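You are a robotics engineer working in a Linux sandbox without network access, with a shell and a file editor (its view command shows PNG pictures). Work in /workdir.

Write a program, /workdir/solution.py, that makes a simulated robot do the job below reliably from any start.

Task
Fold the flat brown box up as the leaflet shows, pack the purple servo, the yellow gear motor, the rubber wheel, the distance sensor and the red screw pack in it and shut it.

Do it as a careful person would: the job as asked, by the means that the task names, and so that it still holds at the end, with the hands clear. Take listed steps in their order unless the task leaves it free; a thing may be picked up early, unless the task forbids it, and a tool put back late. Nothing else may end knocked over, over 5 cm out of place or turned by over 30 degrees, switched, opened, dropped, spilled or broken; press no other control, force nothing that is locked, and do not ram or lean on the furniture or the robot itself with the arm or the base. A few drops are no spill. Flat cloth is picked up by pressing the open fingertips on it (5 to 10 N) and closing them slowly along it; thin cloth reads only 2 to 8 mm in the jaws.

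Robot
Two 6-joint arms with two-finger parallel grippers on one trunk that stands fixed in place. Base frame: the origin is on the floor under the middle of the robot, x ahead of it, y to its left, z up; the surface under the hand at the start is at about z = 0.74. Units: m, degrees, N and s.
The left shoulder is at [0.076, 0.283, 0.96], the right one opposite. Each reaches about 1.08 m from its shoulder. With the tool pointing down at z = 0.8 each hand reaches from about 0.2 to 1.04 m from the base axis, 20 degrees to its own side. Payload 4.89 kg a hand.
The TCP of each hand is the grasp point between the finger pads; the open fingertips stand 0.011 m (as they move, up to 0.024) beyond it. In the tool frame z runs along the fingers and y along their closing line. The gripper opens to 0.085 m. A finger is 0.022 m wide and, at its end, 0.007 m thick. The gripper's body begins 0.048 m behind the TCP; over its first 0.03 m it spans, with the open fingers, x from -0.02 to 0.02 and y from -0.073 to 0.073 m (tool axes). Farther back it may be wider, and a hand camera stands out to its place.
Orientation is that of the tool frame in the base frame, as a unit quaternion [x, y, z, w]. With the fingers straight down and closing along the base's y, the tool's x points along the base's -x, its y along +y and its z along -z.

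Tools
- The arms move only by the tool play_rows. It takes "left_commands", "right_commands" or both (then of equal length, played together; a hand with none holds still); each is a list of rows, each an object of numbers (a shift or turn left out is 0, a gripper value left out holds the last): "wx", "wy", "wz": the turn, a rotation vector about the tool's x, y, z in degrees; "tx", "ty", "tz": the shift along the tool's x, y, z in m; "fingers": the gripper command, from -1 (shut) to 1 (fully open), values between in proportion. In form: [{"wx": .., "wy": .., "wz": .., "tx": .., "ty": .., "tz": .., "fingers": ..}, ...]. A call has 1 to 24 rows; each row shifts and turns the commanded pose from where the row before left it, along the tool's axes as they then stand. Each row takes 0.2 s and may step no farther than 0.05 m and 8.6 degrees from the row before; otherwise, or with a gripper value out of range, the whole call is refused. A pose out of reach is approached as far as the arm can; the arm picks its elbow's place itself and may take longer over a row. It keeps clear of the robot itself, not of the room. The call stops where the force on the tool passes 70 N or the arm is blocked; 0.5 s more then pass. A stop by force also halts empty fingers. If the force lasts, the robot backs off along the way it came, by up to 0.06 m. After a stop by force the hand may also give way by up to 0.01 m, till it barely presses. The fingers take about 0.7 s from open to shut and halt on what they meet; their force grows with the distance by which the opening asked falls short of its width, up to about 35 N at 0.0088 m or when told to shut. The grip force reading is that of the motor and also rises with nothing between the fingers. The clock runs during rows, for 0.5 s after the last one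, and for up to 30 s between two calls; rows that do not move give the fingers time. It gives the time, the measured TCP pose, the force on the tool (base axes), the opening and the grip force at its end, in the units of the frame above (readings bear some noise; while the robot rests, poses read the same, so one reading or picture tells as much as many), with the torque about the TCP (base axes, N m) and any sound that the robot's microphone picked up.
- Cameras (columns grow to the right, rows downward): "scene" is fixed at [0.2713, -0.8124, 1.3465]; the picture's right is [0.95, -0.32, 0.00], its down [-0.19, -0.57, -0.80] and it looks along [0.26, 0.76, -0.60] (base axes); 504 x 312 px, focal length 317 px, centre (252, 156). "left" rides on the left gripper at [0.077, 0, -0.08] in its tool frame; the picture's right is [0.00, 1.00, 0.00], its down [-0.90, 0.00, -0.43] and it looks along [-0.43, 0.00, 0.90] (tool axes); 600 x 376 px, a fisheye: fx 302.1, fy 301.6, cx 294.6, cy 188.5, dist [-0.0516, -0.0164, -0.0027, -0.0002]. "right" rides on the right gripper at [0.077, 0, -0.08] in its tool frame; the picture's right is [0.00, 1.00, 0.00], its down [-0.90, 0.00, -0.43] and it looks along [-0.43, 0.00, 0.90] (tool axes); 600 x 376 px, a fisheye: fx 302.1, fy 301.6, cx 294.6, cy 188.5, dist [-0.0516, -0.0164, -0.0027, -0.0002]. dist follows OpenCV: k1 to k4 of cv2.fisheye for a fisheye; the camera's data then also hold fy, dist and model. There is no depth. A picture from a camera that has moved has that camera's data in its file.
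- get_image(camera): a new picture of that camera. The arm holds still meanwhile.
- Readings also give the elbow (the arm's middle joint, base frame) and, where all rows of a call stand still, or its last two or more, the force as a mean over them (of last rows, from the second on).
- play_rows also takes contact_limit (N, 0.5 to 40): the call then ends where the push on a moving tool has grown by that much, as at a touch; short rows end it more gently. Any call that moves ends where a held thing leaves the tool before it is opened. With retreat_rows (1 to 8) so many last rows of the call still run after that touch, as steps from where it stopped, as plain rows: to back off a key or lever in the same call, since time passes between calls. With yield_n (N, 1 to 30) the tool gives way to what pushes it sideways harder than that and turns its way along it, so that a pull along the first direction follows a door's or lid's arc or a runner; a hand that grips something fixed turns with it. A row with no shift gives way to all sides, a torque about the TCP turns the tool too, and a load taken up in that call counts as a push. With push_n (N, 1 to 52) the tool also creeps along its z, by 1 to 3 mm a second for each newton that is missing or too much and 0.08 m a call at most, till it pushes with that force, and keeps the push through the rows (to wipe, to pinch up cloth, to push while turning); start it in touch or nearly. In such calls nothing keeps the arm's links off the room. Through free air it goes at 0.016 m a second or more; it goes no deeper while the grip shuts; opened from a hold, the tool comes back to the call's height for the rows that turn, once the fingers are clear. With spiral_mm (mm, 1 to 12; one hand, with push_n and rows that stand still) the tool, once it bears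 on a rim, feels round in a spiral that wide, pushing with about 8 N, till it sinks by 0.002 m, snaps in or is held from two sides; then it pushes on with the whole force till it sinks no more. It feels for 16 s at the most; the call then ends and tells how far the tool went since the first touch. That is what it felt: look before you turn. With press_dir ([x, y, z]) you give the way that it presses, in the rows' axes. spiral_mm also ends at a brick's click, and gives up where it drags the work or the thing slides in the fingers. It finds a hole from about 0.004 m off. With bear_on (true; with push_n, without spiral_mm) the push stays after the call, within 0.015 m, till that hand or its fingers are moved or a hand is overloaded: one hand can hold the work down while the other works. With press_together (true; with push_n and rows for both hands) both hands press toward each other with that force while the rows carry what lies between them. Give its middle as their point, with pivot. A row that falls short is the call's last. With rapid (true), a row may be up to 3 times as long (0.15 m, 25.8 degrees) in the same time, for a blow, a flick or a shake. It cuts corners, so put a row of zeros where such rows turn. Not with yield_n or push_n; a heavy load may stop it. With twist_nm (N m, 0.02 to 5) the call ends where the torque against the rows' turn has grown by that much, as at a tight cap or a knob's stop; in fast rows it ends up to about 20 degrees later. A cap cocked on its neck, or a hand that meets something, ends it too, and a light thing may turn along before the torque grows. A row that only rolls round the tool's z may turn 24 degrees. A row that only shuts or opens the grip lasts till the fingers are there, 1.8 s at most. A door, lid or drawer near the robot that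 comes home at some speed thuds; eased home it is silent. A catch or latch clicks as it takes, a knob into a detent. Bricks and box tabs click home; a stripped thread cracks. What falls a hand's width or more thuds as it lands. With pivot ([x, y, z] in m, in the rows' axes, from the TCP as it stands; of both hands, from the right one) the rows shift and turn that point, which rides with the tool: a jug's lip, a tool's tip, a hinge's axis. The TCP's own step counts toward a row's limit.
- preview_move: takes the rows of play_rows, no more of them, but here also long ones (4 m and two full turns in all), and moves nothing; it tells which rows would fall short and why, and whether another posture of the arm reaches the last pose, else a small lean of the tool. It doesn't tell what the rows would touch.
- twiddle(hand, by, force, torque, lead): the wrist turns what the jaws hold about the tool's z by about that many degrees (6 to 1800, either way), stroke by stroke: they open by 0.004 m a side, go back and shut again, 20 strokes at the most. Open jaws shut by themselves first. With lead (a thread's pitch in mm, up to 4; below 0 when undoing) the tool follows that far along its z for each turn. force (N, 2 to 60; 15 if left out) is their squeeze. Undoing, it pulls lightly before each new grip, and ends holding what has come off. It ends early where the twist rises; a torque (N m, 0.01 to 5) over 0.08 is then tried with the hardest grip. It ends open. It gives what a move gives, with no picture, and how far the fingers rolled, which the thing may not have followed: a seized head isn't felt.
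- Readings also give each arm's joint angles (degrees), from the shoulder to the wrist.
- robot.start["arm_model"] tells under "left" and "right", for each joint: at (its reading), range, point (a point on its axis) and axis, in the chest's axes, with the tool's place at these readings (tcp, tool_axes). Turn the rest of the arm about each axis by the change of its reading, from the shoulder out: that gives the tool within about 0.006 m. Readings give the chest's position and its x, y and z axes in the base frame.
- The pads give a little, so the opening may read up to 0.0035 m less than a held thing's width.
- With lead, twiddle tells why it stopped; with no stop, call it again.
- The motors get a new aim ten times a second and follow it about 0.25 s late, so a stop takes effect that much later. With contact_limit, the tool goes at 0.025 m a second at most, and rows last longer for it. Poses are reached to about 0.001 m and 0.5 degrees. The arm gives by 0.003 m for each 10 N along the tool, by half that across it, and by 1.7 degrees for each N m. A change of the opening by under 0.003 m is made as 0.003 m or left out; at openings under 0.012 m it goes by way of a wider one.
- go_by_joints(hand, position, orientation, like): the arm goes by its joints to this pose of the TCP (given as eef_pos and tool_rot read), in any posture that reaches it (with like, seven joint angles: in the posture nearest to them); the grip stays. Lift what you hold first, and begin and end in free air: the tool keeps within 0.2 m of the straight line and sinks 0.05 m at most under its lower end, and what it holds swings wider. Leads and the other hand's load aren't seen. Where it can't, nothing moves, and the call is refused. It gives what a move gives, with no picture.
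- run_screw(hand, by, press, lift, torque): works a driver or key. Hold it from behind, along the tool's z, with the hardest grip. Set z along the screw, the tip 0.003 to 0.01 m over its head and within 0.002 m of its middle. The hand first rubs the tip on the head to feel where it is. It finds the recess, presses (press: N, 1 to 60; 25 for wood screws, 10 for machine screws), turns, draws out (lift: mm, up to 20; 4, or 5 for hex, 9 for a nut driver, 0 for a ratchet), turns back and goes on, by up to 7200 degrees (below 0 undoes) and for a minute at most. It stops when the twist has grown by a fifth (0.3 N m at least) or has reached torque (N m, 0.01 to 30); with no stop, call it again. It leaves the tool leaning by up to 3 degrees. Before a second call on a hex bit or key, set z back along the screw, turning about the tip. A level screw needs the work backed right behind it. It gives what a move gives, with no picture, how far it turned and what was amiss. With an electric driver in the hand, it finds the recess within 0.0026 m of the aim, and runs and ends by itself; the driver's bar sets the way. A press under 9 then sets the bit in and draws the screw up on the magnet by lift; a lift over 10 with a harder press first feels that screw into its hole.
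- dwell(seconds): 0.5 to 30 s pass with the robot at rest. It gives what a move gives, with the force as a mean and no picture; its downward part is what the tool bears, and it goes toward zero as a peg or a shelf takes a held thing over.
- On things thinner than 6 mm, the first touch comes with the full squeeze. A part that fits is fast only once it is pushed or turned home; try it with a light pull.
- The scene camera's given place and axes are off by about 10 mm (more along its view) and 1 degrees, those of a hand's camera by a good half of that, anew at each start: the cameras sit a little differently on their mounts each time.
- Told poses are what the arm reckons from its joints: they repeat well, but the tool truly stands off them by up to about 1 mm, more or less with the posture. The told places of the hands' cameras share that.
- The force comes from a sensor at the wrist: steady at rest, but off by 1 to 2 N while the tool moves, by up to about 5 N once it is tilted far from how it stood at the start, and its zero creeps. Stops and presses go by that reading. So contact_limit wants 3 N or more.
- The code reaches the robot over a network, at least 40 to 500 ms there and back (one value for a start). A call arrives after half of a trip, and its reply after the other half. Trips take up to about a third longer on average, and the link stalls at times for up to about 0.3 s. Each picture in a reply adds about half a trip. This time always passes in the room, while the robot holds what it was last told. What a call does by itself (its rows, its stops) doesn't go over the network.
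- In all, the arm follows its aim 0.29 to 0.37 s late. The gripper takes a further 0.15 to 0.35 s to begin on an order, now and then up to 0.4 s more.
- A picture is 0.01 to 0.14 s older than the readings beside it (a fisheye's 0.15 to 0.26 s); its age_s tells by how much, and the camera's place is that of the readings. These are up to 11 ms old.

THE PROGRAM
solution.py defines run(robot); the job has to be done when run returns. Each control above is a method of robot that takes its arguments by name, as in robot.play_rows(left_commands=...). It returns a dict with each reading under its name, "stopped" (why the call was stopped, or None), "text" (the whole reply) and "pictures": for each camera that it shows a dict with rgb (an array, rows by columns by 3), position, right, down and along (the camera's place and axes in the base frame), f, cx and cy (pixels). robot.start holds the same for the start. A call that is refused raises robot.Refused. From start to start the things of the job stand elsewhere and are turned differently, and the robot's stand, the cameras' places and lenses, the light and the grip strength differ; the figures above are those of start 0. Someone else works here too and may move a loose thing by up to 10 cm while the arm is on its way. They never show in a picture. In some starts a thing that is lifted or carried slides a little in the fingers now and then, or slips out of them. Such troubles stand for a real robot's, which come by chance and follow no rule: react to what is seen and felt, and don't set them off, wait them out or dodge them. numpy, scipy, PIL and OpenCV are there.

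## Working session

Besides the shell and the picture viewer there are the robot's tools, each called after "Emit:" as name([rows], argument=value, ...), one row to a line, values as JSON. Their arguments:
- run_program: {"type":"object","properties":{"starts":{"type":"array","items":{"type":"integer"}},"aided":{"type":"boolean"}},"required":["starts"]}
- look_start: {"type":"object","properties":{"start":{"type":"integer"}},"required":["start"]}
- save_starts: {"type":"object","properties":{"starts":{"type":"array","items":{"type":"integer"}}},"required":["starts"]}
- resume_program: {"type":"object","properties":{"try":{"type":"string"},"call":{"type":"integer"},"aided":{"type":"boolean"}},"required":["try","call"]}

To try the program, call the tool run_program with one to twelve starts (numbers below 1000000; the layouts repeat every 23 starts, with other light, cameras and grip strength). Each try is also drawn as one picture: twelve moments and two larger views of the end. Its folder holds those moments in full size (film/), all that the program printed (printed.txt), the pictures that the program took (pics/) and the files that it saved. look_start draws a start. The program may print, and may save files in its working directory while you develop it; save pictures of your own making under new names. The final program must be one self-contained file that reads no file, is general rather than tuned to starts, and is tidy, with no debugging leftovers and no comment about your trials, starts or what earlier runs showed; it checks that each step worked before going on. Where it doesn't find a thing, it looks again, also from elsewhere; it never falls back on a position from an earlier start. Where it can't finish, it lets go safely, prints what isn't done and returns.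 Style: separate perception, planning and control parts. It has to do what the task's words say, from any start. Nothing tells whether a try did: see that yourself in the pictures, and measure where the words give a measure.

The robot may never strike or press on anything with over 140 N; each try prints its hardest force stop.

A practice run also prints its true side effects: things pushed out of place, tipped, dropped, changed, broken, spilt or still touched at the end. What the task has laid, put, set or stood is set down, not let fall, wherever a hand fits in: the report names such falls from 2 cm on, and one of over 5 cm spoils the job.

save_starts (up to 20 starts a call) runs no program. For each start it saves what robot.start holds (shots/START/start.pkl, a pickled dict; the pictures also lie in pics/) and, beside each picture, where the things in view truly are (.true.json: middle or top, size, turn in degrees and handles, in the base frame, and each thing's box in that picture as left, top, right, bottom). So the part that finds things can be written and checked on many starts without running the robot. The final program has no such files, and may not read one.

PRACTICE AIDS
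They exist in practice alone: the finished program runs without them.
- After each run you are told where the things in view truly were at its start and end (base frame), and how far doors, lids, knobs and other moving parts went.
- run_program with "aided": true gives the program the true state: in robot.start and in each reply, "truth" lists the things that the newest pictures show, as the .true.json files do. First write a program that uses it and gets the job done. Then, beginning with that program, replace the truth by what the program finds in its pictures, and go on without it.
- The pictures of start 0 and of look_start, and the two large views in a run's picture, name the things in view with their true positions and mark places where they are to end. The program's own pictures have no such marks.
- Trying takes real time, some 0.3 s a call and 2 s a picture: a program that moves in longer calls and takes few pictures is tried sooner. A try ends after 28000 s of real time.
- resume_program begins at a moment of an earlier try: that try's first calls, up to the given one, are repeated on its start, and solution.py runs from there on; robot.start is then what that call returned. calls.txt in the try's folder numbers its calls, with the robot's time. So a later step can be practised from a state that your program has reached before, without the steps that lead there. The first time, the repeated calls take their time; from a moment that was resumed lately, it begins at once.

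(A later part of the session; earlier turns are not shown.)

Emit:
run_program(starts=[347,348,349,350,351,352,353,354,355,356,357,359], aided=true)

```text
start 347: the program ran to its end; ended at 465 s after 205 calls; force stops 0; side effects: none; picture: runs/080_start347/film.png
truly, at the start (base frame, m): flat brown box middle [0.632, -0.138, 0.741], turned -123.0 degrees; purple servo middle [0.573, 0.095, 0.75], turned 143.0 degrees; flat brown box inside top [0.634, -0.139, 0.743], turned -123.0 degrees; yellow gear motor middle [0.389, -0.02, 0.749], turned 55.0 degrees; rubber wheel middle [0.444, 0.041, 0.749], turned -108.0 degrees; distance sensor middle [0.752, 0.115, 0.749], turned 61.0 degrees; red screw pack middle [0.625, 0.193, 0.749], turned -120.0 degrees; flat brown box left front ear middle [0.6, 0.018, 0.741], turned to -0.0 degrees (shut 90.0, open 0.0); flat brown box right side middle [0.57, -0.233, 0.741], turned to -0.0 degrees (shut 90.0, open 0.0); flat brown box right back ear middle [0.664, -0.295, 0.741], turned to 0.0 degrees (shut 90.0, open 0.0); flat brown box right front ear middle [0.476, -0.171, 0.741], turned to -0.0 degrees (shut 90.0, open 0.0); flat brown box back wall middle [0.727, -0.201, 0.741], turned to -0.0 degrees (shut 90.0, open 0.0); flat brown box inner wall middle [0.488, -0.043, 0.741], turned to -0.0 degrees (shut 90.0, open 0.0); flat brown box wall top middle [0.513, -0.059, 0.741], turned to -0.0 degrees (shut 90.0, open 0.0); flat brown box front wall middle [0.538, -0.076, 0.741], turned to -0.0 degrees (shut 90.0, open 0.0); flat brown box left side middle [0.694, -0.044, 0.741], turned to -0.0 degrees (shut 90.0, open 0.0)
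truly, at the end (base frame, m): flat brown box middle [0.621, -0.136, 0.741], turned -123.0 degrees; purple servo middle [0.573, 0.095, 0.75], turned 143.0 degrees; flat brown box inside top [0.623, -0.137, 0.743], turned -123.0 degrees; yellow gear motor middle [0.389, -0.02, 0.749], turned 55.0 degrees; rubber wheel middle [0.444, 0.041, 0.749], turned -108.0 degrees; distance sensor middle [0.752, 0.115, 0.749], turned 61.0 degrees; red screw pack middle [0.625, 0.193, 0.749], turned -120.0 degrees; door middle [0.44, 0.793, 0.999], turned to 0.0 degrees (shut 0.0, open 100.0)
truly, parts that move: flat brown box left front ear turns from 90 (shut) to 0 (open) degrees: -0 at the start, -41.5 to 142.9 on the way, 74.4 at the end; flat brown box right side turns from 90 (shut) to 0 (open) degrees: -0 at the start, -0 to 161.8 on the way, 82.9 at the end; flat brown box right back ear turns from 90 (shut) to 0 (open) degrees: 0 at the start, -78.8 to 0 on the way, -38.8 at the end; flat brown box right front ear turns from 90 (shut) to 0 (open) degrees: -0 at the start, -78.8 to 146 on the way, 76.3 at the end; flat brown box back wall turns from 90 (shut) to 0 (open) degrees: -0 at the start, -0 to 0.3 on the way, 0 at the end; flat brown box inner wall turns from 90 (shut) to 0 (open) degrees: -0 at the start, -0 to -0 on the way, -0 at the end; flat brown box wall top turns from 90 (shut) to 0 (open) degrees: -0 at the start, -0 to -0 on the way, -0 at the end; flat brown box front wall turns from 90 (shut) to 0 (open) degrees: -0 at the start, -0 to 0.2 on the way, 0.1 at the end
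#167 TROUBLE the arms have no room for it
#176 TROUBLE the arms have no room for it
#185 TROUBLE the arms have no room for it
#194 TROUBLE the arms have no room for it
#203 TROUBLE the arms have no room for it
Not done, as the arms have no room for it: turn the ears in; lock the front wall; fold the wings, the flap and the back wall; pack the purple servo; pack the yellow gear motor; pack the rubber wheel; pack the distance sensor; pack the red screw pack; shut the lid
calls 205 sim 464s real 552s cpu 42s

start 348: the program ran to its end; ended at 1833 s after 781 calls; force stops 0; side effects: none; picture: runs/080_start348/film.png
truly, at the start (base frame, m): flat brown box middle [0.438, -0.19, 0.741], turned 160.0 degrees; purple servo middle [0.299, 0.079, 0.75], turned -141.0 degrees; flat brown box inside top [0.437, -0.191, 0.743], turned 160.0 degrees; yellow gear motor middle [0.526, 0.159, 0.749], turned 7.0 degrees; rubber wheel middle [0.384, 0.111, 0.749], turned -125.0 degrees; distance sensor middle [0.684, -0.035, 0.749], turned -44.0 degrees; red screw pack middle [0.616, 0.077, 0.749], turned -167.0 degrees; box leaflet middle [0.786, -0.392, 0.873], turned -94.0 degrees; door lever middle [0.972, 0.362, 1.021], turned to -0.0 degrees (shut 0.0, open 40.0); flat brown box left side middle [0.544, -0.228, 0.741], turned to -0.0 degrees (shut 90.0, open 0.0); flat brown box left back ear middle [0.505, -0.334, 0.741], turned to 0.0 degrees (shut 90.0, open 0.0); flat brown box left front ear middle [0.582, -0.122, 0.741], turned to -0.0 degrees (shut 90.0, open 0.0); flat brown box left lid wing middle [0.457, -0.436, 0.741], turned to 0.0 degrees (shut 90.0, open 0.0); door middle [0.972, 0.65, 0.999], turned to 0.0 degrees (shut 0.0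, open 100.0); flat brown box back wall middle [0.399, -0.296, 0.741], turned to -0.0 degrees (shut 90.0, open 0.0); flat brown box front wall middle [0.476, -0.083, 0.741], turned to -0.0 degrees (shut 90.0, open 0.0)
truly, at the end (base frame, m): 
truly, parts that move: door lever turns from 0 (shut) to 40 (open) degrees: -0 at the start, -0 to -0 on the way, -0 at the end; flat brown box left side turns from 90 (shut) to 0 (open) degrees: -0 at the start, -0 to 152.1 on the way, 89.5 at the end; flat brown box left back ear turns from 90 (shut) to 0 (open) degrees: 0 at the start, -42.9 to 168.9 on the way, 89.8 at the end; flat brown box left front ear turns from 90 (shut) to 0 (open) degrees: -0 at the start, -42.9 to 141.8 on the way, 89.6 at the end; flat brown box left lid wing turns from 90 (shut) to 0 (open) degrees: 0 at the start, 0 to 172 on the way, 91.9 at the end; door turns from 0 (shut) to 100 (open) degrees: 0 at the start, 0 to 0 on the way, 0 at the end; flat brown box back wall turns from 90 (shut) to 0 (open) degrees: -0 at the start, -0.2 to 90.5 on the way, 90.3 at the end; flat brown box front wall turns from 90 (shut) to 0 (open) degrees: -0 at the start, -0.1 to 90.1 on the way, 89.5 at the end
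#50 slip
#104 slip
#132 slip
#137 slip
#466 box moved 1 e7.9,9.1,6.8
#466 drag left 50,40,0
#638 TROUBLE the red screw pack is not in the jaws
#680 TROUBLE the right hand is blocked
#705 TROUBLE the right hand is blocked
#730 TROUBLE the right hand is blocked
#771 box moved 19 e-0.2,-0.8,-0.3
The box is folded, packed and shut.
calls 781 sim 1833s real 1710s cpu 133s

start 349: the program ran to its end; ended at 1241 s after 606 calls; force stops 0; side effects: none; picture: runs/080_start349/film.png
truly, at the start (base frame, m): flat brown box middle [0.739, -0.155, 0.741], turned 168.0 degrees; purple servo middle [0.604, 0.093, 0.75], turned -44.0 degrees; flat brown box inside top [0.738, -0.157, 0.743], turned 168.0 degrees; yellow gear motor middle [0.983, -0.015, 0.749], turned 12.0 degrees; rubber wheel middle [0.709, 0.099, 0.749], turned -69.0 degrees; distance sensor middle [0.938, -0.116, 0.749], turned -22.0 degrees; red screw pack middle [0.782, 0.117, 0.749], turned -59.0 degrees; flat brown box lid middle [0.691, -0.371, 0.741], turned to 0.0 degrees (shut 90.0, open 0.0); flat brown box back wall middle [0.714, -0.266, 0.741], turned to -0.0 degrees (shut 90.0, open 0.0); flat brown box left lid wing middle [0.791, -0.396, 0.741], turned to 0.0 degrees (shut 90.0, open 0.0); flat brown box left back ear middle [0.825, -0.289, 0.741], turned to 0.0 degrees (shut 90.0, open 0.0); flat brown box right lid wing middle [0.59, -0.352, 0.741], turned to 0.0 degrees (shut 90.0, open 0.0); flat brown box right back ear middle [0.604, -0.241, 0.741], turned to 0.0 degrees (shut 90.0, open 0.0); flat brown box lid flap middle [0.669, -0.472, 0.741], turned to 0.0 degrees (shut 90.0, open 0.0); flat brown box left side middle [0.849, -0.179, 0.741], turned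 to -0.0 degrees (shut 90.0, open 0.0); flat brown box right side middle [0.628, -0.131, 0.741], turned to -0.0 degrees (shut 90.0, open 0.0)
truly, at the end (base frame, m): flat brown box inside top [0.705, -0.122, 0.743], turned 169.0 degrees
truly, parts that move: flat brown box lid turns from 90 (shut) to 0 (open) degrees: 0 at the start, -0.4 to 91.9 on the way, 91.9 at the end; flat brown box back wall turns from 90 (shut) to 0 (open) degrees: -0 at the start, -0.2 to 90.5 on the way, 90.3 at the end; flat brown box left lid wing turns from 90 (shut) to 0 (open) degrees: 0 at the start, 0 to 169.3 on the way, 88.5 at the end; flat brown box left back ear turns from 90 (shut) to 0 (open) degrees: 0 at the start, -31.8 to 169.4 on the way, 89.8 at the end; flat brown box right lid wing turns from 90 (shut) to 0 (open) degrees: 0 at the start, 0 to 171.4 on the way, 89.8 at the end; flat brown box right back ear turns from 90 (shut) to 0 (open) degrees: 0 at the start, -47.9 to 168.2 on the way, 89.8 at the end; flat brown box lid flap turns from 90 (shut) to 0 (open) degrees: 0 at the start, 0 to 134.7 on the way, 88.3 at the end; flat brown box left side turns from 90 (shut) to 0 (open) degrees: -0 at the start, -0 to 149 on the way, 89.5 at the end
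#52 slip
#81 slip
#113 box moved 17 e-0.1,1.4,-0.1
#341 slip
#426 box moved 4 e-1.1,2.0,1.1
#595 box moved 15 e0.5,-0.9,0.1
The box is folded, packed and shut.
calls 606 sim 1241s real 1292s cpu 47s

start 350: the program ran to its end; ended at 1163 s after 628 calls; force stops 0; side effects: none; picture: runs/080_start350/film.png
truly, at the start (base frame, m): flat brown box middle [0.46, -0.107, 0.741], turned 175.0 degrees; purple servo middle [0.454, 0.155, 0.75], turned 118.0 degrees; flat brown box inside top [0.46, -0.108, 0.743], turned 175.0 degrees; yellow gear motor middle [0.686, 0.105, 0.749], turned 116.0 degrees; rubber wheel middle [0.651, -0.064, 0.749], turned 118.0 degrees; distance sensor middle [0.569, 0.145, 0.749], turned -106.0 degrees; red screw pack middle [0.767, 0.035, 0.749], turned 118.0 degrees; flat brown box left back ear middle [0.562, -0.229, 0.741], turned to 0.0 degrees (shut 90.0, open 0.0); flat brown box left side middle [0.573, -0.117, 0.741], turned to -0.0 degrees (shut 90.0, open 0.0); flat brown box back wall middle [0.45, -0.219, 0.741], turned to -0.0 degrees (shut 90.0, open 0.0); flat brown box left lid wing middle [0.541, -0.34, 0.741], turned to 0.0 degrees (shut 90.0, open 0.0); flat brown box lid middle [0.439, -0.327, 0.741], turned to 0.0 degrees (shut 90.0, open 0.0); flat brown box left front ear middle [0.584, -0.005, 0.741], turned to -0.0 degrees (shut 90.0, open 0.0); flat brown box right back ear middle [0.337, -0.208, 0.741], turned to 0.0 degrees (shut 90.0, open 0.0); flat brown box front wall middle [0.471, 0.006, 0.741], turned to -0.0 degrees (shut 90.0, open 0.0); flat brown box right side middle [0.348, -0.096, 0.741], turned to -0.0 degrees (shut 90.0, open 0.0)
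truly, at the end (base frame, m): flat brown box inside top [0.444, -0.073, 0.743], turned 178.0 degrees
truly, parts that move: flat brown box left back ear turns from 90 (shut) to 0 (open) degrees: 0 at the start, -47.3 to 168.5 on the way, 89.6 at the end; flat brown box left side turns from 90 (shut) to 0 (open) degrees: -0 at the start, -0 to 153.2 on the way, 89.4 at the end; flat brown box back wall turns from 90 (shut) to 0 (open) degrees: -0 at the start, -0.2 to 90.5 on the way, 89.7 at the end; flat brown box left lid wing turns from 90 (shut) to 0 (open) degrees: 0 at the start, 0 to 168.6 on the way, 88 at the end; flat brown box lid turns from 90 (shut) to 0 (open) degrees: 0 at the start, -0.3 to 91.4 on the way, 91.4 at the end; flat brown box left front ear turns from 90 (shut) to 0 (open) degrees: -0 at the start, -47.4 to 140.1 on the way, 89.6 at the end; flat brown box right back ear turns from 90 (shut) to 0 (open) degrees: 0 at the start, -76 to 170.3 on the way, 89.6 at the end; flat brown box front wall turns from 90 (shut) to 0 (open) degrees: -0 at the start, -0.2 to 90.1 on the way, 89.5 at the end
#95 slip
#458 box moved 3 e-0.0,3.6,0.7
#618 box moved 20 e0.9,1.5,0.2
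The box is folded, packed and shut.
calls 628 sim 1163s real 1245s cpu 77s

start 351: the program ran to its end; ended at 1724 s after 808 calls; force stops 0; side effects: none; picture: runs/080_start351/film.png
truly, at the start (base frame, m): flat brown box middle [0.364, -0.032, 0.741], turned 175.0 degrees; purple servo middle [0.323, 0.213, 0.75], turned 119.0 degrees; flat brown box inside top [0.364, -0.033, 0.743], turned 175.0 degrees; yellow gear motor middle [0.414, 0.222, 0.749], turned -1.0 degrees; rubber wheel middle [0.62, 0.165, 0.749], turned -113.0 degrees; distance sensor middle [0.545, 0.166, 0.749], turned -15.0 degrees; red screw pack middle [0.615, -0.037, 0.749], turned -104.0 degrees; flat brown box left side middle [0.477, -0.042, 0.741], turned to -0.0 degrees (shut 90.0, open 0.0); flat brown box left back ear middle [0.467, -0.154, 0.741], turned to 0.0 degrees (shut 90.0, open 0.0); flat brown box left front ear middle [0.487, 0.07, 0.741], turned to -0.0 degrees (shut 90.0, open 0.0); box leaflet middle [0.805, -0.186, 0.873], turned -91.0 degrees; flat brown box back wall middle [0.354, -0.144, 0.741], turned to -0.0 degrees (shut 90.0, open 0.0); flat brown box left lid wing middle [0.446, -0.265, 0.741], turned to 0.0 degrees (shut 90.0, open 0.0); flat brown box front wall middle [0.374, 0.081, 0.741], turned to -0.0 degrees (shut 90.0, open 0.0); flat brown box wall top middle [0.377, 0.111, 0.741], turned to -0.0 degrees (shut 90.0, open 0.0); flat brown box inner wall middle [0.38, 0.14, 0.741], turned to -0.0 degrees (shut 90.0, open 0.0)
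truly, at the end (base frame, m): flat brown box inside top [0.375, 0.025, 0.743], turned 179.0 degrees
truly, parts that move: flat brown box left side turns from 90 (shut) to 0 (open) degrees: -0 at the start, -0 to 151.6 on the way, 89.4 at the end; flat brown box left back ear turns from 90 (shut) to 0 (open) degrees: 0 at the start, -41.4 to 172 on the way, 90.1 at the end; flat brown box left front ear turns from 90 (shut) to 0 (open) degrees: -0 at the start, -41.5 to 149.3 on the way, 89.6 at the end; flat brown box back wall turns from 90 (shut) to 0 (open) degrees: -0 at the start, -0.2 to 90.5 on the way, 90.1 at the end; flat brown box left lid wing turns from 90 (shut) to 0 (open) degrees: 0 at the start, 0 to 169.9 on the way, 88.5 at the end; flat brown box front wall turns from 90 (shut) to 0 (open) degrees: -0 at the start, -0.1 to 90 on the way, 89.5 at the end; flat brown box wall top turns from 90 (shut) to 0 (open) degrees: -0 at the start, -0 to 128 on the way, 83.3 at the end; flat brown box inner wall turns from 90 (shut) to 0 (open) degrees: -0 at the start, -1 to 109.1 on the way, 95.9 at the end
#304 slip
#424 slip
#453 box moved 2 e4.5,10.1,3.5
#453 drag left 25,40,0
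#496 slip
#502 slip
#508 slip
#514 slip
#515 TROUBLE the edge slips off the fingertip
#544 slip
#550 slip
#556 slip
#562 slip
#563 TROUBLE the edge slips off the fingertip
#797 box moved 20 e1.8,-0.9,0.1
The box is folded, packed and shut.
calls 808 sim 1724s real 1863s cpu 240s

start 352: the program ran to its end; ended at 1475 s after 749 calls; force stops 0; side effects: none; picture: runs/080_start352/film.png
truly, at the start (base frame, m): flat brown box middle [0.494, -0.219, 0.741], turned 171.0 degrees; purple servo middle [0.347, 0.114, 0.75], turned 153.0 degrees; flat brown box inside top [0.493, -0.22, 0.743], turned 171.0 degrees; yellow gear motor middle [0.431, 0.072, 0.749], turned -85.0 degrees; rubber wheel middle [0.577, 0.1, 0.749], turned 137.0 degrees; distance sensor middle [0.662, 0.107, 0.749], turned 122.0 degrees; red screw pack middle [0.68, -0.009, 0.749], turned -166.0 degrees; flat brown box left side middle [0.605, -0.236, 0.741], turned to -0.0 degrees (shut 90.0, open 0.0); flat brown box left back ear middle [0.588, -0.347, 0.741], turned to 0.0 degrees (shut 90.0, open 0.0); flat brown box left front ear middle [0.622, -0.124, 0.741], turned to -0.0 degrees (shut 90.0, open 0.0); flat brown box back wall middle [0.476, -0.331, 0.741], turned to -0.0 degrees (shut 90.0, open 0.0); flat brown box front wall middle [0.511, -0.107, 0.741], turned to -0.0 degrees (shut 90.0, open 0.0); door lever middle [1.022, 0.361, 1.021], turned to -0.0 degrees (shut 0.0, open 40.0); box leaflet middle [0.828, -0.413, 0.873], turned -81.0 degrees; flat brown box wall top middle [0.515, -0.077, 0.741], turned to -0.0 degrees (shut 90.0, open 0.0); flat brown box left lid wing middle [0.561, -0.456, 0.741], turned to 0.0 degrees (shut 90.0, open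 0.0)
truly, at the end (base frame, m): 
truly, parts that move: flat brown box left side turns from 90 (shut) to 0 (open) degrees: -0 at the start, -0 to 157.4 on the way, 89.3 at the end; flat brown box left back ear turns from 90 (shut) to 0 (open) degrees: 0 at the start, -62.2 to 171.1 on the way, 89.8 at the end; flat brown box left front ear turns from 90 (shut) to 0 (open) degrees: -0 at the start, -62.2 to 144.2 on the way, 89.6 at the end; flat brown box back wall turns from 90 (shut) to 0 (open) degrees: -0 at the start, -0.2 to 90.5 on the way, 90.3 at the end; flat brown box front wall turns from 90 (shut) to 0 (open) degrees: -0 at the start, -0 to 91.5 on the way, 89.5 at the end; door lever turns from 0 (shut) to 40 (open) degrees: -0 at the start, -0 to -0 on the way, -0 at the end; flat brown box wall top turns from 90 (shut) to 0 (open) degrees: -0 at the start, -0 to 129.5 on the way, 82.6 at the end; flat brown box left lid wing turns from 90 (shut) to 0 (open) degrees: 0 at the start, 0 to 168.8 on the way, 88.4 at the end
#72 slip
#294 TROUBLE the left hand is blocked
#334 TROUBLE the right hand is blocked
#479 slip
#509 drag left 30,26,-0
#608 TROUBLE the left hand did not arrive
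#739 box moved 20 e1.1,-1.4,-0.0
The box is folded, packed and shut.
calls 749 sim 1475s real 1459s cpu 119s

start 353: the program ran to its end; ended at 1298 s after 649 calls; force stops 0; side effects: none; picture: runs/080_start353/film.png
truly, at the start (base frame, m): flat brown box middle [0.439, -0.162, 0.741], turned 157.0 degrees; purple servo middle [0.355, 0.093, 0.75], turned 132.0 degrees; flat brown box inside top [0.439, -0.164, 0.743], turned 157.0 degrees; yellow gear motor middle [0.698, 0.088, 0.749], turned -170.0 degrees; rubber wheel middle [0.478, 0.092, 0.749], turned -9.0 degrees; distance sensor middle [0.554, 0.143, 0.749], turned -68.0 degrees; red screw pack middle [0.684, 0.007, 0.749], turned 21.0 degrees; box leaflet middle [0.713, -0.357, 0.873], turned -98.0 degrees; flat brown box left side middle [0.543, -0.207, 0.741], turned to -0.0 degrees (shut 90.0, open 0.0); flat brown box left back ear middle [0.498, -0.31, 0.741], turned to 0.0 degrees (shut 90.0, open 0.0); flat brown box left front ear middle [0.588, -0.104, 0.741], turned to -0.0 degrees (shut 90.0, open 0.0); flat brown box back wall middle [0.394, -0.266, 0.741], turned to -0.0 degrees (shut 90.0, open 0.0); flat brown box front wall middle [0.484, -0.058, 0.741], turned to -0.0 degrees (shut 90.0, open 0.0); flat brown box left lid wing middle [0.444, -0.409, 0.741], turned to 0.0 degrees (shut 90.0, open 0.0); flat brown box wall top middle [0.496, -0.031, 0.741], turned to -0.0 degrees (shut 90.0, open 0.0); flat brown box inner wall middle [0.508, -0.004, 0.741], turned to -0.0 degrees (shut 90.0, open 0.0)
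truly, at the end (base frame, m): 
truly, parts that move: flat brown box left side turns from 90 (shut) to 0 (open) degrees: -0 at the start, -0 to 151.9 on the way, 89.3 at the end; flat brown box left back ear turns from 90 (shut) to 0 (open) degrees: 0 at the start, -41.9 to 170.1 on the way, 89.8 at the end; flat brown box left front ear turns from 90 (shut) to 0 (open) degrees: -0 at the start, -42 to 142.8 on the way, 89.6 at the end; flat brown box back wall turns from 90 (shut) to 0 (open) degrees: -0 at the start, -0.2 to 90.5 on the way, 90.3 at the end; flat brown box front wall turns from 90 (shut) to 0 (open) degrees: -0 at the start, -0.2 to 90.3 on the way, 89.5 at the end; flat brown box left lid wing turns from 90 (shut) to 0 (open) degrees: 0 at the start, 0 to 170.6 on the way, 89.2 at the end; flat brown box wall top turns from 90 (shut) to 0 (open) degrees: -0 at the start, -0.9 to 123.9 on the way, 82.8 at the end; flat brown box inner wall turns from 90 (shut) to 0 (open) degrees: -0 at the start, -1 to 109.5 on the way, 96.4 at the end
#74 slip
#218 slip
#232 451s BAD fw=7/0 wt=6/17 iw=0/2 e0.0,0.2,0.0
#408 box moved 3 e8.8,10.1,6.2
#408 drag left 50,40,0
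#640 box moved 15 e-0.1,0.2,0.1
The box is folded, packed and shut.
calls 649 sim 1298s real 1361s cpu 134s

start 354: the program ran to its end; ended at 1257 s after 637 calls; force stops 0; side effects: none; picture: runs/080_start354/film.png
truly, at the start (base frame, m): flat brown box middle [0.449, -0.128, 0.741], turned -174.0 degrees; purple servo middle [0.331, 0.21, 0.75], turned -54.0 degrees; flat brown box inside top [0.449, -0.129, 0.743], turned -174.0 degrees; yellow gear motor middle [0.604, 0.075, 0.749], turned 154.0 degrees; rubber wheel middle [0.312, 0.073, 0.749], turned 165.0 degrees; distance sensor middle [0.451, 0.136, 0.749], turned -159.0 degrees; red screw pack middle [0.661, -0.015, 0.749], turned -1.0 degrees; flat brown box left side middle [0.562, -0.117, 0.741], turned to -0.0 degrees (shut 90.0, open 0.0); flat brown box left back ear middle [0.572, -0.229, 0.741], turned to 0.0 degrees (shut 90.0, open 0.0); door lever middle [0.972, 0.461, 1.021], turned to -0.0 degrees (shut 0.0, open 40.0); flat brown box back wall middle [0.46, -0.24, 0.741], turned to -0.0 degrees (shut 90.0, open 0.0); flat brown box left front ear middle [0.551, -0.005, 0.741], turned to -0.0 degrees (shut 90.0, open 0.0); flat brown box front wall middle [0.438, -0.015, 0.741], turned to -0.0 degrees (shut 90.0, open 0.0); box leaflet middle [0.729, -0.348, 0.873], turned -87.0 degrees; flat brown box wall top middle [0.435, 0.015, 0.741], turned to -0.0 degrees (shut 90.0, open 0.0); flat brown box left lid wing middle [0.573, -0.341, 0.741], turned to 0.0 degrees (shut 90.0, open 0.0)
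truly, at the end (base frame, m): 
truly, parts that move: flat brown box left side turns from 90 (shut) to 0 (open) degrees: -0 at the start, -0 to 151.2 on the way, 89.3 at the end; flat brown box left back ear turns from 90 (shut) to 0 (open) degrees: 0 at the start, -40 to 172 on the way, 90 at the end; door lever turns from 0 (shut) to 40 (open) degrees: -0 at the start, -0 to -0 on the way, -0 at the end; flat brown box back wall turns from 90 (shut) to 0 (open) degrees: -0 at the start, -0.3 to 90.5 on the way, 90.3 at the end; flat brown box left front ear turns from 90 (shut) to 0 (open) degrees: -0 at the start, -40 to 141.8 on the way, 89.6 at the end; flat brown box front wall turns from 90 (shut) to 0 (open) degrees: -0 at the start, -0 to 90.2 on the way, 89.5 at the end; flat brown box wall top turns from 90 (shut) to 0 (open) degrees: -0 at the start, -0 to 123.8 on the way, 81.3 at the end; flat brown box left lid wing turns from 90 (shut) to 0 (open) degrees: 0 at the start, 0 to 169.4 on the way, 88.4 at the end
#32 box moved 2 e5.3,2.9,0.2
#48 slip
#209 408s BAD fw=9/2 wt=9/22 iw=1/2 e1.2,0.3,0.0
#246 slip
#252 slip
#628 box moved 20 e0.5,0.1,0.0
The box is folded, packed and shut.
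calls 637 sim 1256s real 1285s cpu 75s

start 355: the program ran to its end; ended at 1360 s after 672 calls; force stops 0; side effects: none; picture: runs/080_start355/film.png
truly, at the start (base frame, m): flat brown box middle [0.322, -0.077, 0.741], turned 179.0 degrees; purple servo middle [0.274, 0.184, 0.75], turned 111.0 degrees; flat brown box inside top [0.322, -0.078, 0.743], turned 179.0 degrees; yellow gear motor middle [0.432, 0.153, 0.749], turned 166.0 degrees; rubber wheel middle [0.536, 0.118, 0.749], turned -12.0 degrees; distance sensor middle [0.527, 0.188, 0.749], turned 56.0 degrees; red screw pack middle [0.612, 0.099, 0.749], turned 82.0 degrees; box leaflet middle [0.699, -0.22, 0.873], turned -74.0 degrees; door lever middle [0.922, 0.461, 1.021], turned to -0.0 degrees (shut 0.0, open 40.0); flat brown box left side middle [0.436, -0.078, 0.741], turned to -0.0 degrees (shut 90.0, open 0.0); flat brown box left back ear middle [0.434, -0.19, 0.741], turned to 0.0 degrees (shut 90.0, open 0.0); flat brown box left front ear middle [0.436, 0.035, 0.741], turned to -0.0 degrees (shut 90.0, open 0.0); flat brown box left lid wing middle [0.423, -0.302, 0.741], turned to 0.0 degrees (shut 90.0, open 0.0); flat brown box back wall middle [0.321, -0.19, 0.741], turned to -0.0 degrees (shut 90.0, open 0.0); flat brown box front wall middle [0.323, 0.037, 0.741], turned to -0.0 degrees (shut 90.0, open 0.0); flat brown box wall top middle [0.324, 0.066, 0.741], turned to -0.0 degrees (shut 90.0, open 0.0)
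truly, at the end (base frame, m): flat brown box inside top [0.402, -0.054, 0.743], turned -177.0 degrees
truly, parts that move: door lever turns from 0 (shut) to 40 (open) degrees: -0 at the start, -0 to -0 on the way, -0 at the end; flat brown box left side turns from 90 (shut) to 0 (open) degrees: -0 at the start, -0 to 151.6 on the way, 89.5 at the end; flat brown box left back ear turns from 90 (shut) to 0 (open) degrees: 0 at the start, -41.1 to 166.7 on the way, 90 at the end; flat brown box left front ear turns from 90 (shut) to 0 (open) degrees: -0 at the start, -41.2 to 141.6 on the way, 89.6 at the end; flat brown box left lid wing turns from 90 (shut) to 0 (open) degrees: 0 at the start, 0 to 169.5 on the way, 88.6 at the end; flat brown box back wall turns from 90 (shut) to 0 (open) degrees: -0 at the start, -0.2 to 90.7 on the way, 87.6 at the end; flat brown box front wall turns from 90 (shut) to 0 (open) degrees: -0 at the start, -0.1 to 90.4 on the way, 89.5 at the end; flat brown box wall top turns from 90 (shut) to 0 (open) degrees: -0 at the start, -0.7 to 122.1 on the way, 82.7 at the end
#75 drag left 50,-40,0
#219 slip
#250 slip
#256 slip
#262 slip
#361 slip
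#390 drag left 45,34,-1
#459 932s BAD l=3/12 e0.3,1.1,-0.2
#479 969s BAD l=5/9 e0.2,0.9,-0.6
#661 box moved 18 e1.5,-0.9,0.2
The box is folded, packed and shut.
calls 672 sim 1360s real 1477s cpu 141s

start 356: the program ran to its end; ended at 1295 s after 644 calls; force stops 0; side effects: none; picture: runs/080_start356/film.png
truly, at the start (base frame, m): flat brown box middle [0.4, -0.16, 0.741], turned -178.0 degrees; purple servo middle [0.317, 0.118, 0.75], turned -63.0 degrees; flat brown box inside top [0.4, -0.161, 0.743], turned -178.0 degrees; yellow gear motor middle [0.473, 0.101, 0.749], turned 174.0 degrees; rubber wheel middle [0.602, -0.039, 0.749], turned -151.0 degrees; distance sensor middle [0.46, 0.175, 0.749], turned -20.0 degrees; red screw pack middle [0.62, 0.137, 0.749], turned 42.0 degrees; door lever middle [0.922, 0.411, 1.021], turned to -0.0 degrees (shut 0.0, open 40.0); flat brown box left side middle [0.513, -0.156, 0.741], turned to -0.0 degrees (shut 90.0, open 0.0); flat brown box left front ear middle [0.509, -0.043, 0.741], turned to -0.0 degrees (shut 90.0, open 0.0); flat brown box left back ear middle [0.516, -0.268, 0.741], turned to 0.0 degrees (shut 90.0, open 0.0); flat brown box front wall middle [0.396, -0.046, 0.741], turned to -0.0 degrees (shut 90.0, open 0.0); box leaflet middle [0.708, -0.365, 0.873], turned -76.0 degrees; flat brown box back wall middle [0.404, -0.273, 0.741], turned to -0.0 degrees (shut 90.0, open 0.0); flat brown box wall top middle [0.395, -0.016, 0.741], turned to -0.0 degrees (shut 90.0, open 0.0); flat brown box inner wall middle [0.394, 0.013, 0.741], turned to -0.0 degrees (shut 90.0, open 0.0)
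truly, at the end (base frame, m): box leaflet middle [0.708, -0.365, 0.873], turned -76.0 degrees
truly, parts that move: door lever turns from 0 (shut) to 40 (open) degrees: -0 at the start, -0 to -0 on the way, -0 at the end; flat brown box left side turns from 90 (shut) to 0 (open) degrees: -0 at the start, -0 to 151 on the way, 89.3 at the end; flat brown box left front ear turns from 90 (shut) to 0 (open) degrees: -0 at the start, -39.4 to 144.3 on the way, 89.6 at the end; flat brown box left back ear turns from 90 (shut) to 0 (open) degrees: 0 at the start, -39.3 to 169.2 on the way, 89.9 at the end; flat brown box front wall turns from 90 (shut) to 0 (open) degrees: -0 at the start, -0 to 90 on the way, 89.5 at the end; flat brown box back wall turns from 90 (shut) to 0 (open) degrees: -0 at the start, -0.2 to 90.5 on the way, 90.3 at the end; flat brown box wall top turns from 90 (shut) to 0 (open) degrees: -0 at the start, -0 to 125.3 on the way, 81.7 at the end; flat brown box inner wall turns from 90 (shut) to 0 (open) degrees: -0 at the start, -0 to 107.9 on the way, 97.4 at the end
#52 slip
#342 slip
#370 drag left 50,40,0
#435 slip
#635 box moved 16 e0.5,0.6,0.0
The box is folded, packed and shut.
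calls 644 sim 1295s real 1435s cpu 107s

start 357: the program ran to its end; ended at 1342 s after 687 calls; force stops 0; side effects: none; picture: runs/080_start357/film.png
truly, at the start (base frame, m): flat brown box middle [0.438, -0.157, 0.741], turned 165.0 degrees; purple servo middle [0.497, 0.144, 0.75], turned -21.0 degrees; flat brown box inside top [0.437, -0.158, 0.743], turned 165.0 degrees; yellow gear motor middle [0.709, -0.033, 0.749], turned 47.0 degrees; rubber wheel middle [0.599, 0.062, 0.749], turned 18.0 degrees; distance sensor middle [0.617, 0.17, 0.749], turned -25.0 degrees; red screw pack middle [0.691, 0.053, 0.749], turned -166.0 degrees; flat brown box left side middle [0.547, -0.185, 0.741], turned to -0.0 degrees (shut 90.0, open 0.0); flat brown box left front ear middle [0.575, -0.076, 0.741], turned to -0.0 degrees (shut 90.0, open 0.0); flat brown box left back ear middle [0.519, -0.294, 0.741], turned to 0.0 degrees (shut 90.0, open 0.0); flat brown box front wall middle [0.466, -0.047, 0.741], turned to -0.0 degrees (shut 90.0, open 0.0); flat brown box back wall middle [0.409, -0.266, 0.741], turned to -0.0 degrees (shut 90.0, open 0.0); flat brown box wall top middle [0.474, -0.018, 0.741], turned to -0.0 degrees (shut 90.0, open 0.0); flat brown box inner wall middle [0.481, 0.01, 0.741], turned to -0.0 degrees (shut 90.0, open 0.0); flat brown box right side middle [0.328, -0.128, 0.741], turned to -0.0 degrees (shut 90.0, open 0.0); flat brown box right front ear middle [0.357, -0.019, 0.741], turned to -0.0 degrees (shut 90.0, open 0.0)
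truly, at the end (base frame, m): flat brown box inside top [0.451, -0.09, 0.743], turned 167.0 degrees
truly, parts that move: flat brown box left side turns from 90 (shut) to 0 (open) degrees: -0 at the start, -0 to 153.7 on the way, 89.3 at the end; flat brown box left front ear turns from 90 (shut) to 0 (open) degrees: -0 at the start, -48.8 to 144.9 on the way, 89.6 at the end; flat brown box left back ear turns from 90 (shut) to 0 (open) degrees: 0 at the start, -48.7 to 172 on the way, 90 at the end; flat brown box front wall turns from 90 (shut) to 0 (open) degrees: -0 at the start, -0 to 90.2 on the way, 89.5 at the end; flat brown box back wall turns from 90 (shut) to 0 (open) degrees: -0 at the start, -0.2 to 90.5 on the way, 90.3 at the end; flat brown box wall top turns from 90 (shut) to 0 (open) degrees: -0 at the start, -0 to 125.8 on the way, 83.2 at the end; flat brown box inner wall turns from 90 (shut) to 0 (open) degrees: -0 at the start, -0 to 108.6 on the way, 96 at the end; flat brown box right side turns from 90 (shut) to 0 (open) degrees: -0 at the start, -0 to 160.9 on the way, 89.3 at the end
#231 433s BAD fw=9/0 wt=2/18 iw=0/2 e1.2,-0.2,-0.1
#266 slip
#386 slip
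#439 box moved 3 e5.9,9.9,3.2
#439 drag left 25,40,0
#548 box moved 4 e0.7,4.0,-0.9
#676 box moved 18 e0.6,0.1,-0.1
The box is folded, packed and shut.
calls 687 sim 1342s real 1416s cpu 108s

start 359: the program ran to its end; ended at 1510 s after 641 calls; force stops 0; side effects: none; picture: runs/080_start359/film.png
truly, at the start (base frame, m): flat brown box middle [0.484, -0.104, 0.741], turned -171.0 degrees; purple servo middle [0.376, 0.144, 0.75], turned -121.0 degrees; flat brown box inside top [0.484, -0.106, 0.743], turned -171.0 degrees; yellow gear motor middle [0.446, 0.158, 0.749], turned -82.0 degrees; rubber wheel middle [0.663, 0.051, 0.749], turned 17.0 degrees; distance sensor middle [0.721, -0.106, 0.749], turned -45.0 degrees; red screw pack middle [0.563, 0.155, 0.749], turned 103.0 degrees; flat brown box lid middle [0.519, -0.322, 0.741], turned to 0.0 degrees (shut 90.0, open 0.0); flat brown box back wall middle [0.502, -0.216, 0.741], turned to -0.0 degrees (shut 90.0, open 0.0); flat brown box left lid wing middle [0.621, -0.309, 0.741], turned to 0.0 degrees (shut 90.0, open 0.0); flat brown box left back ear middle [0.613, -0.197, 0.741], turned to 0.0 degrees (shut 90.0, open 0.0); flat brown box right lid wing middle [0.418, -0.342, 0.741], turned to 0.0 degrees (shut 90.0, open 0.0); flat brown box lid flap middle [0.536, -0.424, 0.741], turned to 0.0 degrees (shut 90.0, open 0.0); flat brown box right back ear middle [0.39, -0.233, 0.741], turned to 0.0 degrees (shut 90.0, open 0.0); flat brown box left side middle [0.596, -0.086, 0.741], turned to -0.0 degrees (shut 90.0, open 0.0); box leaflet middle [0.797, -0.369, 0.873], turned -87.0 degrees
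truly, at the end (base frame, m): 
truly, parts that move: flat brown box lid turns from 90 (shut) to 0 (open) degrees: 0 at the start, 0 to 90.4 on the way, 90.4 at the end; flat brown box back wall turns from 90 (shut) to 0 (open) degrees: -0 at the start, -0.2 to 90.5 on the way, 90.1 at the end; flat brown box left lid wing turns from 90 (shut) to 0 (open) degrees: 0 at the start, 0 to 168.7 on the way, 88 at the end; flat brown box left back ear turns from 90 (shut) to 0 (open) degrees: 0 at the start, -38.6 to 168.5 on the way, 90 at the end; flat brown box right lid wing turns from 90 (shut) to 0 (open) degrees: 0 at the start, 0 to 172 on the way, 91.5 at the end; flat brown box lid flap turns from 90 (shut) to 0 (open) degrees: 0 at the start, 0 to 134.6 on the way, 89.8 at the end; flat brown box right back ear turns from 90 (shut) to 0 (open) degrees: 0 at the start, -57 to 172 on the way, 90.6 at the end; flat brown box left side turns from 90 (shut) to 0 (open) degrees: -0 at the start, -0 to 150.8 on the way, 89.3 at the end
#32 box moved 2 e5.4,-1.1,-0.0
#223 slip
#365 slip
#450 box moved 5 e-1.8,3.2,1.5
#632 box moved 19 e0.7,0.2,0.2
The box is folded, packed and shut.
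calls 641 sim 1510s real 1452s cpu 70s
```

```bash
cd /workdir/dev; grep -E '^#|plan' ../runs/080_start347/log.txt | grep -v 'box moved [0-9] ' | cut -c1-110; echo; ./lg 080_start348 612 760 100 | grep -v 'box moved [0-9] '
```

```text
#39 86s @633,-138,57 e0.6,-0.4,-0.0 leaf -190,-26,0 ser 0,-2,-0 mot 0,1,2 whe -1,0,0 sen 3,-1,-1 pac -3,-0,0
 plan ns r at -158,55,7 z0.0,0.0,-1.0 aid 50,55 z-0.3,-0.3,-0.9
#55 cut ns 4/12
#63 145s BAD ns=37/40 e1.2,-0.3,-0.1
 plan ns r at -158,55,7 z0.0,0.0,-1.0 aid 50,55 z-0.3,-0.3,-0.9
#86 195s ns=86/86 e1.0,0.3,0.0
 plan fs l at 158,55,9 z0.0,-0.3,-0.9 aid -25,30 z0.3,0.3,-0.9
#110 251s fs=79/80 e0.5,-0.0,-0.0
 plan ffe l at 144,100,13 z0.2,-0.2,-1.0 aid -25,-25 z0.4,-0.0,-0.9
#129 293s ffe=74/74 e0.5,-0.4,0.1
 plan nfe r at -146,85,13 z-0.0,-0.3,-1.0 aid 50,30 z-0.3,0.0,-1.0
#140 cut nfe 14/17
#148 344s BAD nfe=54/56 e0.6,0.0,0.1
 plan nfe l at -83,124,13 z-0.2,-0.2,-1.0 aid -25,-50 z0.4,-0.0,-0.9
#167 388s nfe=77/76 e0.6,-0.3,0.0
#167 TROUBLE the arms have no room for it
#176 TROUBLE the arms have no room for it
#185 TROUBLE the arms have no room for it
#194 TROUBLE the arms have no room for it
#203 TROUBLE the arms have no room for it

  612 l 1r -29.1,-35.8,5.5 F 0,-0,1 g50.4 
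  613 l 6r -29.4,-35.6,130.2 F -0,-1,0 g50.4 
#614 see rubber wheel -0.7,1.2,0.0
#614 1397s wheel l off -2,1 z3 yaw -138 tilt 0
  615 l 24r 137.4,154.5,130.0 F -1,-0,0 g50.4 
  616 l 4r 158.0,178.3,129.9 F -1,-1,0 g50.4 
  617 l 1r 157.9,178.2,130.0 F -1,-1,0 g60.5 
#618 see distance sensor 1.5,-0.5,-1.0
  619 l 4r 156.0,177.6,62.6 F -1,-0,1 g60.5 
  620 l 9r 156.5,177.6,5.8 F -0,-1,1 g60.5 
  621 l 1r 156.5,177.5,6.2 F -1,-1,1 g15.6 
  622 l 5r 156.5,177.5,101.0 F -0,-0,-0 g15.6 
  623 l 13r -3.3,12.8,99.5 F -0,-1,0 g15.6 
  627 l 2r -2.8,13.0,99.3 F -0,-0,-0 g15.6 
  628 l 23r -2.8,13.0,14.3 F -1,-1,0 g15.6 
  629 l 7r -2.7,12.7,9.2 F -1,-1,1 g15.6 stopped in row 7 (left hand): the force on the tool changed
  630 l 1r -2.7,12.6,9.3 F -1,-1,0 g24.7 
  631 l 6r -2.9,12.8,130.4 F -0,-1,-0 g24.7 
#632 see distance sensor 1.3,0.1,-0.5
#632 1436s sensor l off -1,3 z3 yaw -179 tilt 0
  633 l 22r 54.7,262.0,130.3 F -0,-1,0 g24.7 
  634 l 1r 54.8,261.8,130.3 F -1,-1,-0 g60.7 
#635 see red screw pack -0.0,1.1,0.5
  636 l 4r 53.6,259.1,61.9 F -1,-1,1 g60.7 
  637 l 9r 53.2,259.2,3.8 F -0,-0,1 g60.7 
  638 l 1r 53.3,260.0,3.8 F -0,-1,1 g0.0 
#638 TROUBLE the red screw pack is not in the jaws
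  639 l 12r 54.4,261.8,129.9 F -1,-1,-0 g0.0 
  641 l 9r -173.1,309.0,329.7 F -0,-1,0 g0.0 
  642 r 6r 28.7,-254.7,329.4 F 1,-1,1 g0.0 
  645 l 6r -14.8,281.6,329.8 F -0,-0,0 g0.0 
  646 r 6r 113.5,-75.8,329.4 F 0,-1,1 g0.0 
  649 l 24r -33.4,259.3,170.1 F -0,-1,0 g0.0 
  650 l 7r -37.2,252.9,129.4 F -0,-0,1 g0.0 
  651 r 10r 63.9,-409.9,330.5 F 1,0,1 g0.0 
  652 l 1r -37.3,253.3,129.4 F -0,-1,0 g60.0 
#653 see red screw pack -0.4,0.1,1.0
  654 l 4r -38.3,253.3,62.4 F -1,-1,0 g60.0 
  655 l 9r -37.7,253.3,3.6 F -0,-1,1 g60.0 
  656 l 1r -37.8,253.3,3.8 F -1,-1,1 g34.1 
  657 l 5r -38.4,253.3,99.5 F 0,-1,-1 g34.1 
  658 l 13r -45.4,41.8,100.0 F 0,-0,-1 g34.1 
  662 l 2r -46.0,40.7,99.5 F 0,-1,-0 g34.1 
  663 l 23r -45.8,40.5,12.7 F -0,-1,0 g34.1 stopped in row 23 (left hand): the force on the tool cha
  664 l 1r -45.7,40.5,13.1 F 0,-0,1 g42.7 
  665 l 6r -45.6,40.8,129.9 F -0,-1,-0 g42.7 
#666 see red screw pack -1.3,0.1,0.0
#666 1515s pack l off -2,-2 z3 yaw 179 tilt 0
  667 l 19r 20.5,121.9,130.6 F -1,-0,1 g42.7 
  668 r 24r 15.5,-281.6,179.6 F 0,-1,2 g0.0 
  669 r 10r -0.6,-238.0,129.8 F 0,-1,2 g0.0 
  670 l 1r 20.5,121.9,130.6 F 0,0,1 g0.0 
  674 l 4r 20.3,121.3,61.4 F 0,0,2 g0.0 
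  675 l 3r 20.1,121.1,45.9 F 0,1,1 g0.0 
  676 l 5r 20.4,98.3,37.9 F 1,1,1 g0.0 
  677 r 4r -0.2,-238.2,62.5 F 0,-0,3 g0.0 
  678 r 5r -0.2,-238.2,32.9 F -0,-0,3 g0.0 
  679 r 24r 0.5,-112.8,30.4 F 0,-1,1 g0.0 
  680 r 19r 0.4,-114.2,30.5 F 0,-1,2 g0.0 
#680 TROUBLE the right hand is blocked
  681 l 12r 19.4,120.1,130.5 F 1,0,1 g0.0 
  682 r 24r 3.9,-240.4,131.4 F 0,-0,2 g0.0 
  684 l 19r -176.1,306.2,331.4 F -0,-1,-0 g0.0 
  685 r 24r 25.8,-253.0,290.4 F 0,-0,1 g0.0 
  686 r 7r 31.5,-255.6,329.4 F 0,-0,1 g0.0 
  689 l 6r -16.3,281.7,328.4 F -1,-1,0 g0.0 
  690 r 6r 113.8,-75.0,330.3 F 0,-0,1 g0.0 
  693 l 16r 18.8,120.5,131.0 F 0,0,1 g0.0 
  694 r 24r 22.7,-205.8,216.8 F 0,-0,2 g0.0 
  695 r 9r 0.3,-237.1,129.9 F 0,0,3 g0.0 
  699 l 4r 19.8,121.3,61.8 F 0,0,1 g0.0 
  700 l 3r 19.7,121.1,47.1 F 1,1,1 g0.0 
  701 l 5r 18.9,98.5,37.8 F 1,1,1 g0.0 
  702 r 4r -0.0,-237.9,62.4 F 0,-0,3 g0.0 
  703 r 5r 0.2,-238.0,32.3 F 0,0,3 g0.0 
  704 r 24r 0.5,-113.5,30.2 F 1,-1,1 g0.0 
  705 r 19r 0.8,-114.6,30.4 F 1,-1,2 g0.0 
#705 TROUBLE the right hand is blocked
  706 l 12r 19.8,119.0,131.5 F 1,0,0 g0.0 
  707 r 24r 2.6,-238.6,129.8 F 0,-0,2 g0.0 
  709 l 19r -178.6,304.1,329.7 F -1,-1,-0 g0.0 
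  710 r 24r 25.6,-253.2,290.4 F 0,-0,1 g0.0 
  711 r 7r 31.3,-257.1,330.1 F 1,0,1 g0.0 
  714 l 6r -17.3,277.8,330.2 F -1,-0,0 g0.0 
  715 r 6r 114.2,-77.5,329.6 F -0,-0,1 g0.0 
  718 l 16r 19.6,122.0,130.1 F 0,0,1 g0.0 
  719 r 24r 20.5,-208.2,274.0 F 0,0,2 g0.0 
  720 r 10r -1.1,-237.2,130.9 F 0,-0,3 g0.0 
  724 l 4r 20.7,121.1,62.1 F 1,-0,2 g0.0 
  725 l 3r 20.6,120.9,46.9 F 0,-0,1 g0.0 
  726 l 5r 20.9,98.6,37.8 F 0,1,1 g0.0 
  727 r 4r -0.0,-238.2,62.6 F 0,0,3 g0.0 
  728 r 5r 0.3,-238.5,32.3 F 0,0,3 g0.0 
  729 r 24r 0.5,-112.7,29.9 F -0,-1,2 g0.0 
  730 r 19r 0.6,-113.5,30.4 F 1,-0,1 g0.0 
#730 TROUBLE the right hand is blocked
  731 l 12r 19.8,121.0,129.9 F 0,0,0 g0.0 
  732 r 24r 0.4,-238.3,132.0 F 1,0,2 g0.0 
  734 l 19r -175.7,303.0,330.4 F 0,-1,0 g0.0 
  735 r 24r 25.6,-256.2,290.7 F 1,-0,1 g0.0 
  736 r 7r 32.1,-260.5,329.5 F 0,-0,0 g0.0 
  739 l 6r -16.0,276.9,328.4 F -1,-1,1 g0.0 
  740 r 6r 114.4,-79.9,330.5 F 0,0,1 g0.0 
  743 l 16r 19.5,120.9,131.2 F 0,0,2 g0.0 
  744 r 14r 20.5,-238.5,130.1 F 0,0,3 g0.0 
  748 l 4r 19.8,121.6,62.1 F 0,0,1 g0.0 
  749 l 3r 19.9,121.7,46.8 F 1,0,1 g0.0 
  750 l 5r 20.2,99.2,37.9 F 1,1,2 g0.0 
  751 r 4r 20.5,-237.7,61.7 F 0,-0,3 g0.0 
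  752 r 5r 20.5,-238.1,32.4 F 0,0,3 g0.0 
  753 r 24r 21.6,-102.9,37.4 F 1,-2,2 g0.0 
  754 r 19r 21.6,-44.4,85.1 F 1,-1,2 g0.0 
  755 l 18r 20.9,135.9,87.2 F 1,-0,1 g0.0 
  759 r 2r 21.8,-45.3,84.3 F 0,-2,2 g0.0 
  760 l 13r 20.3,83.9,64.1 F 1,2,0 g0.0 
```

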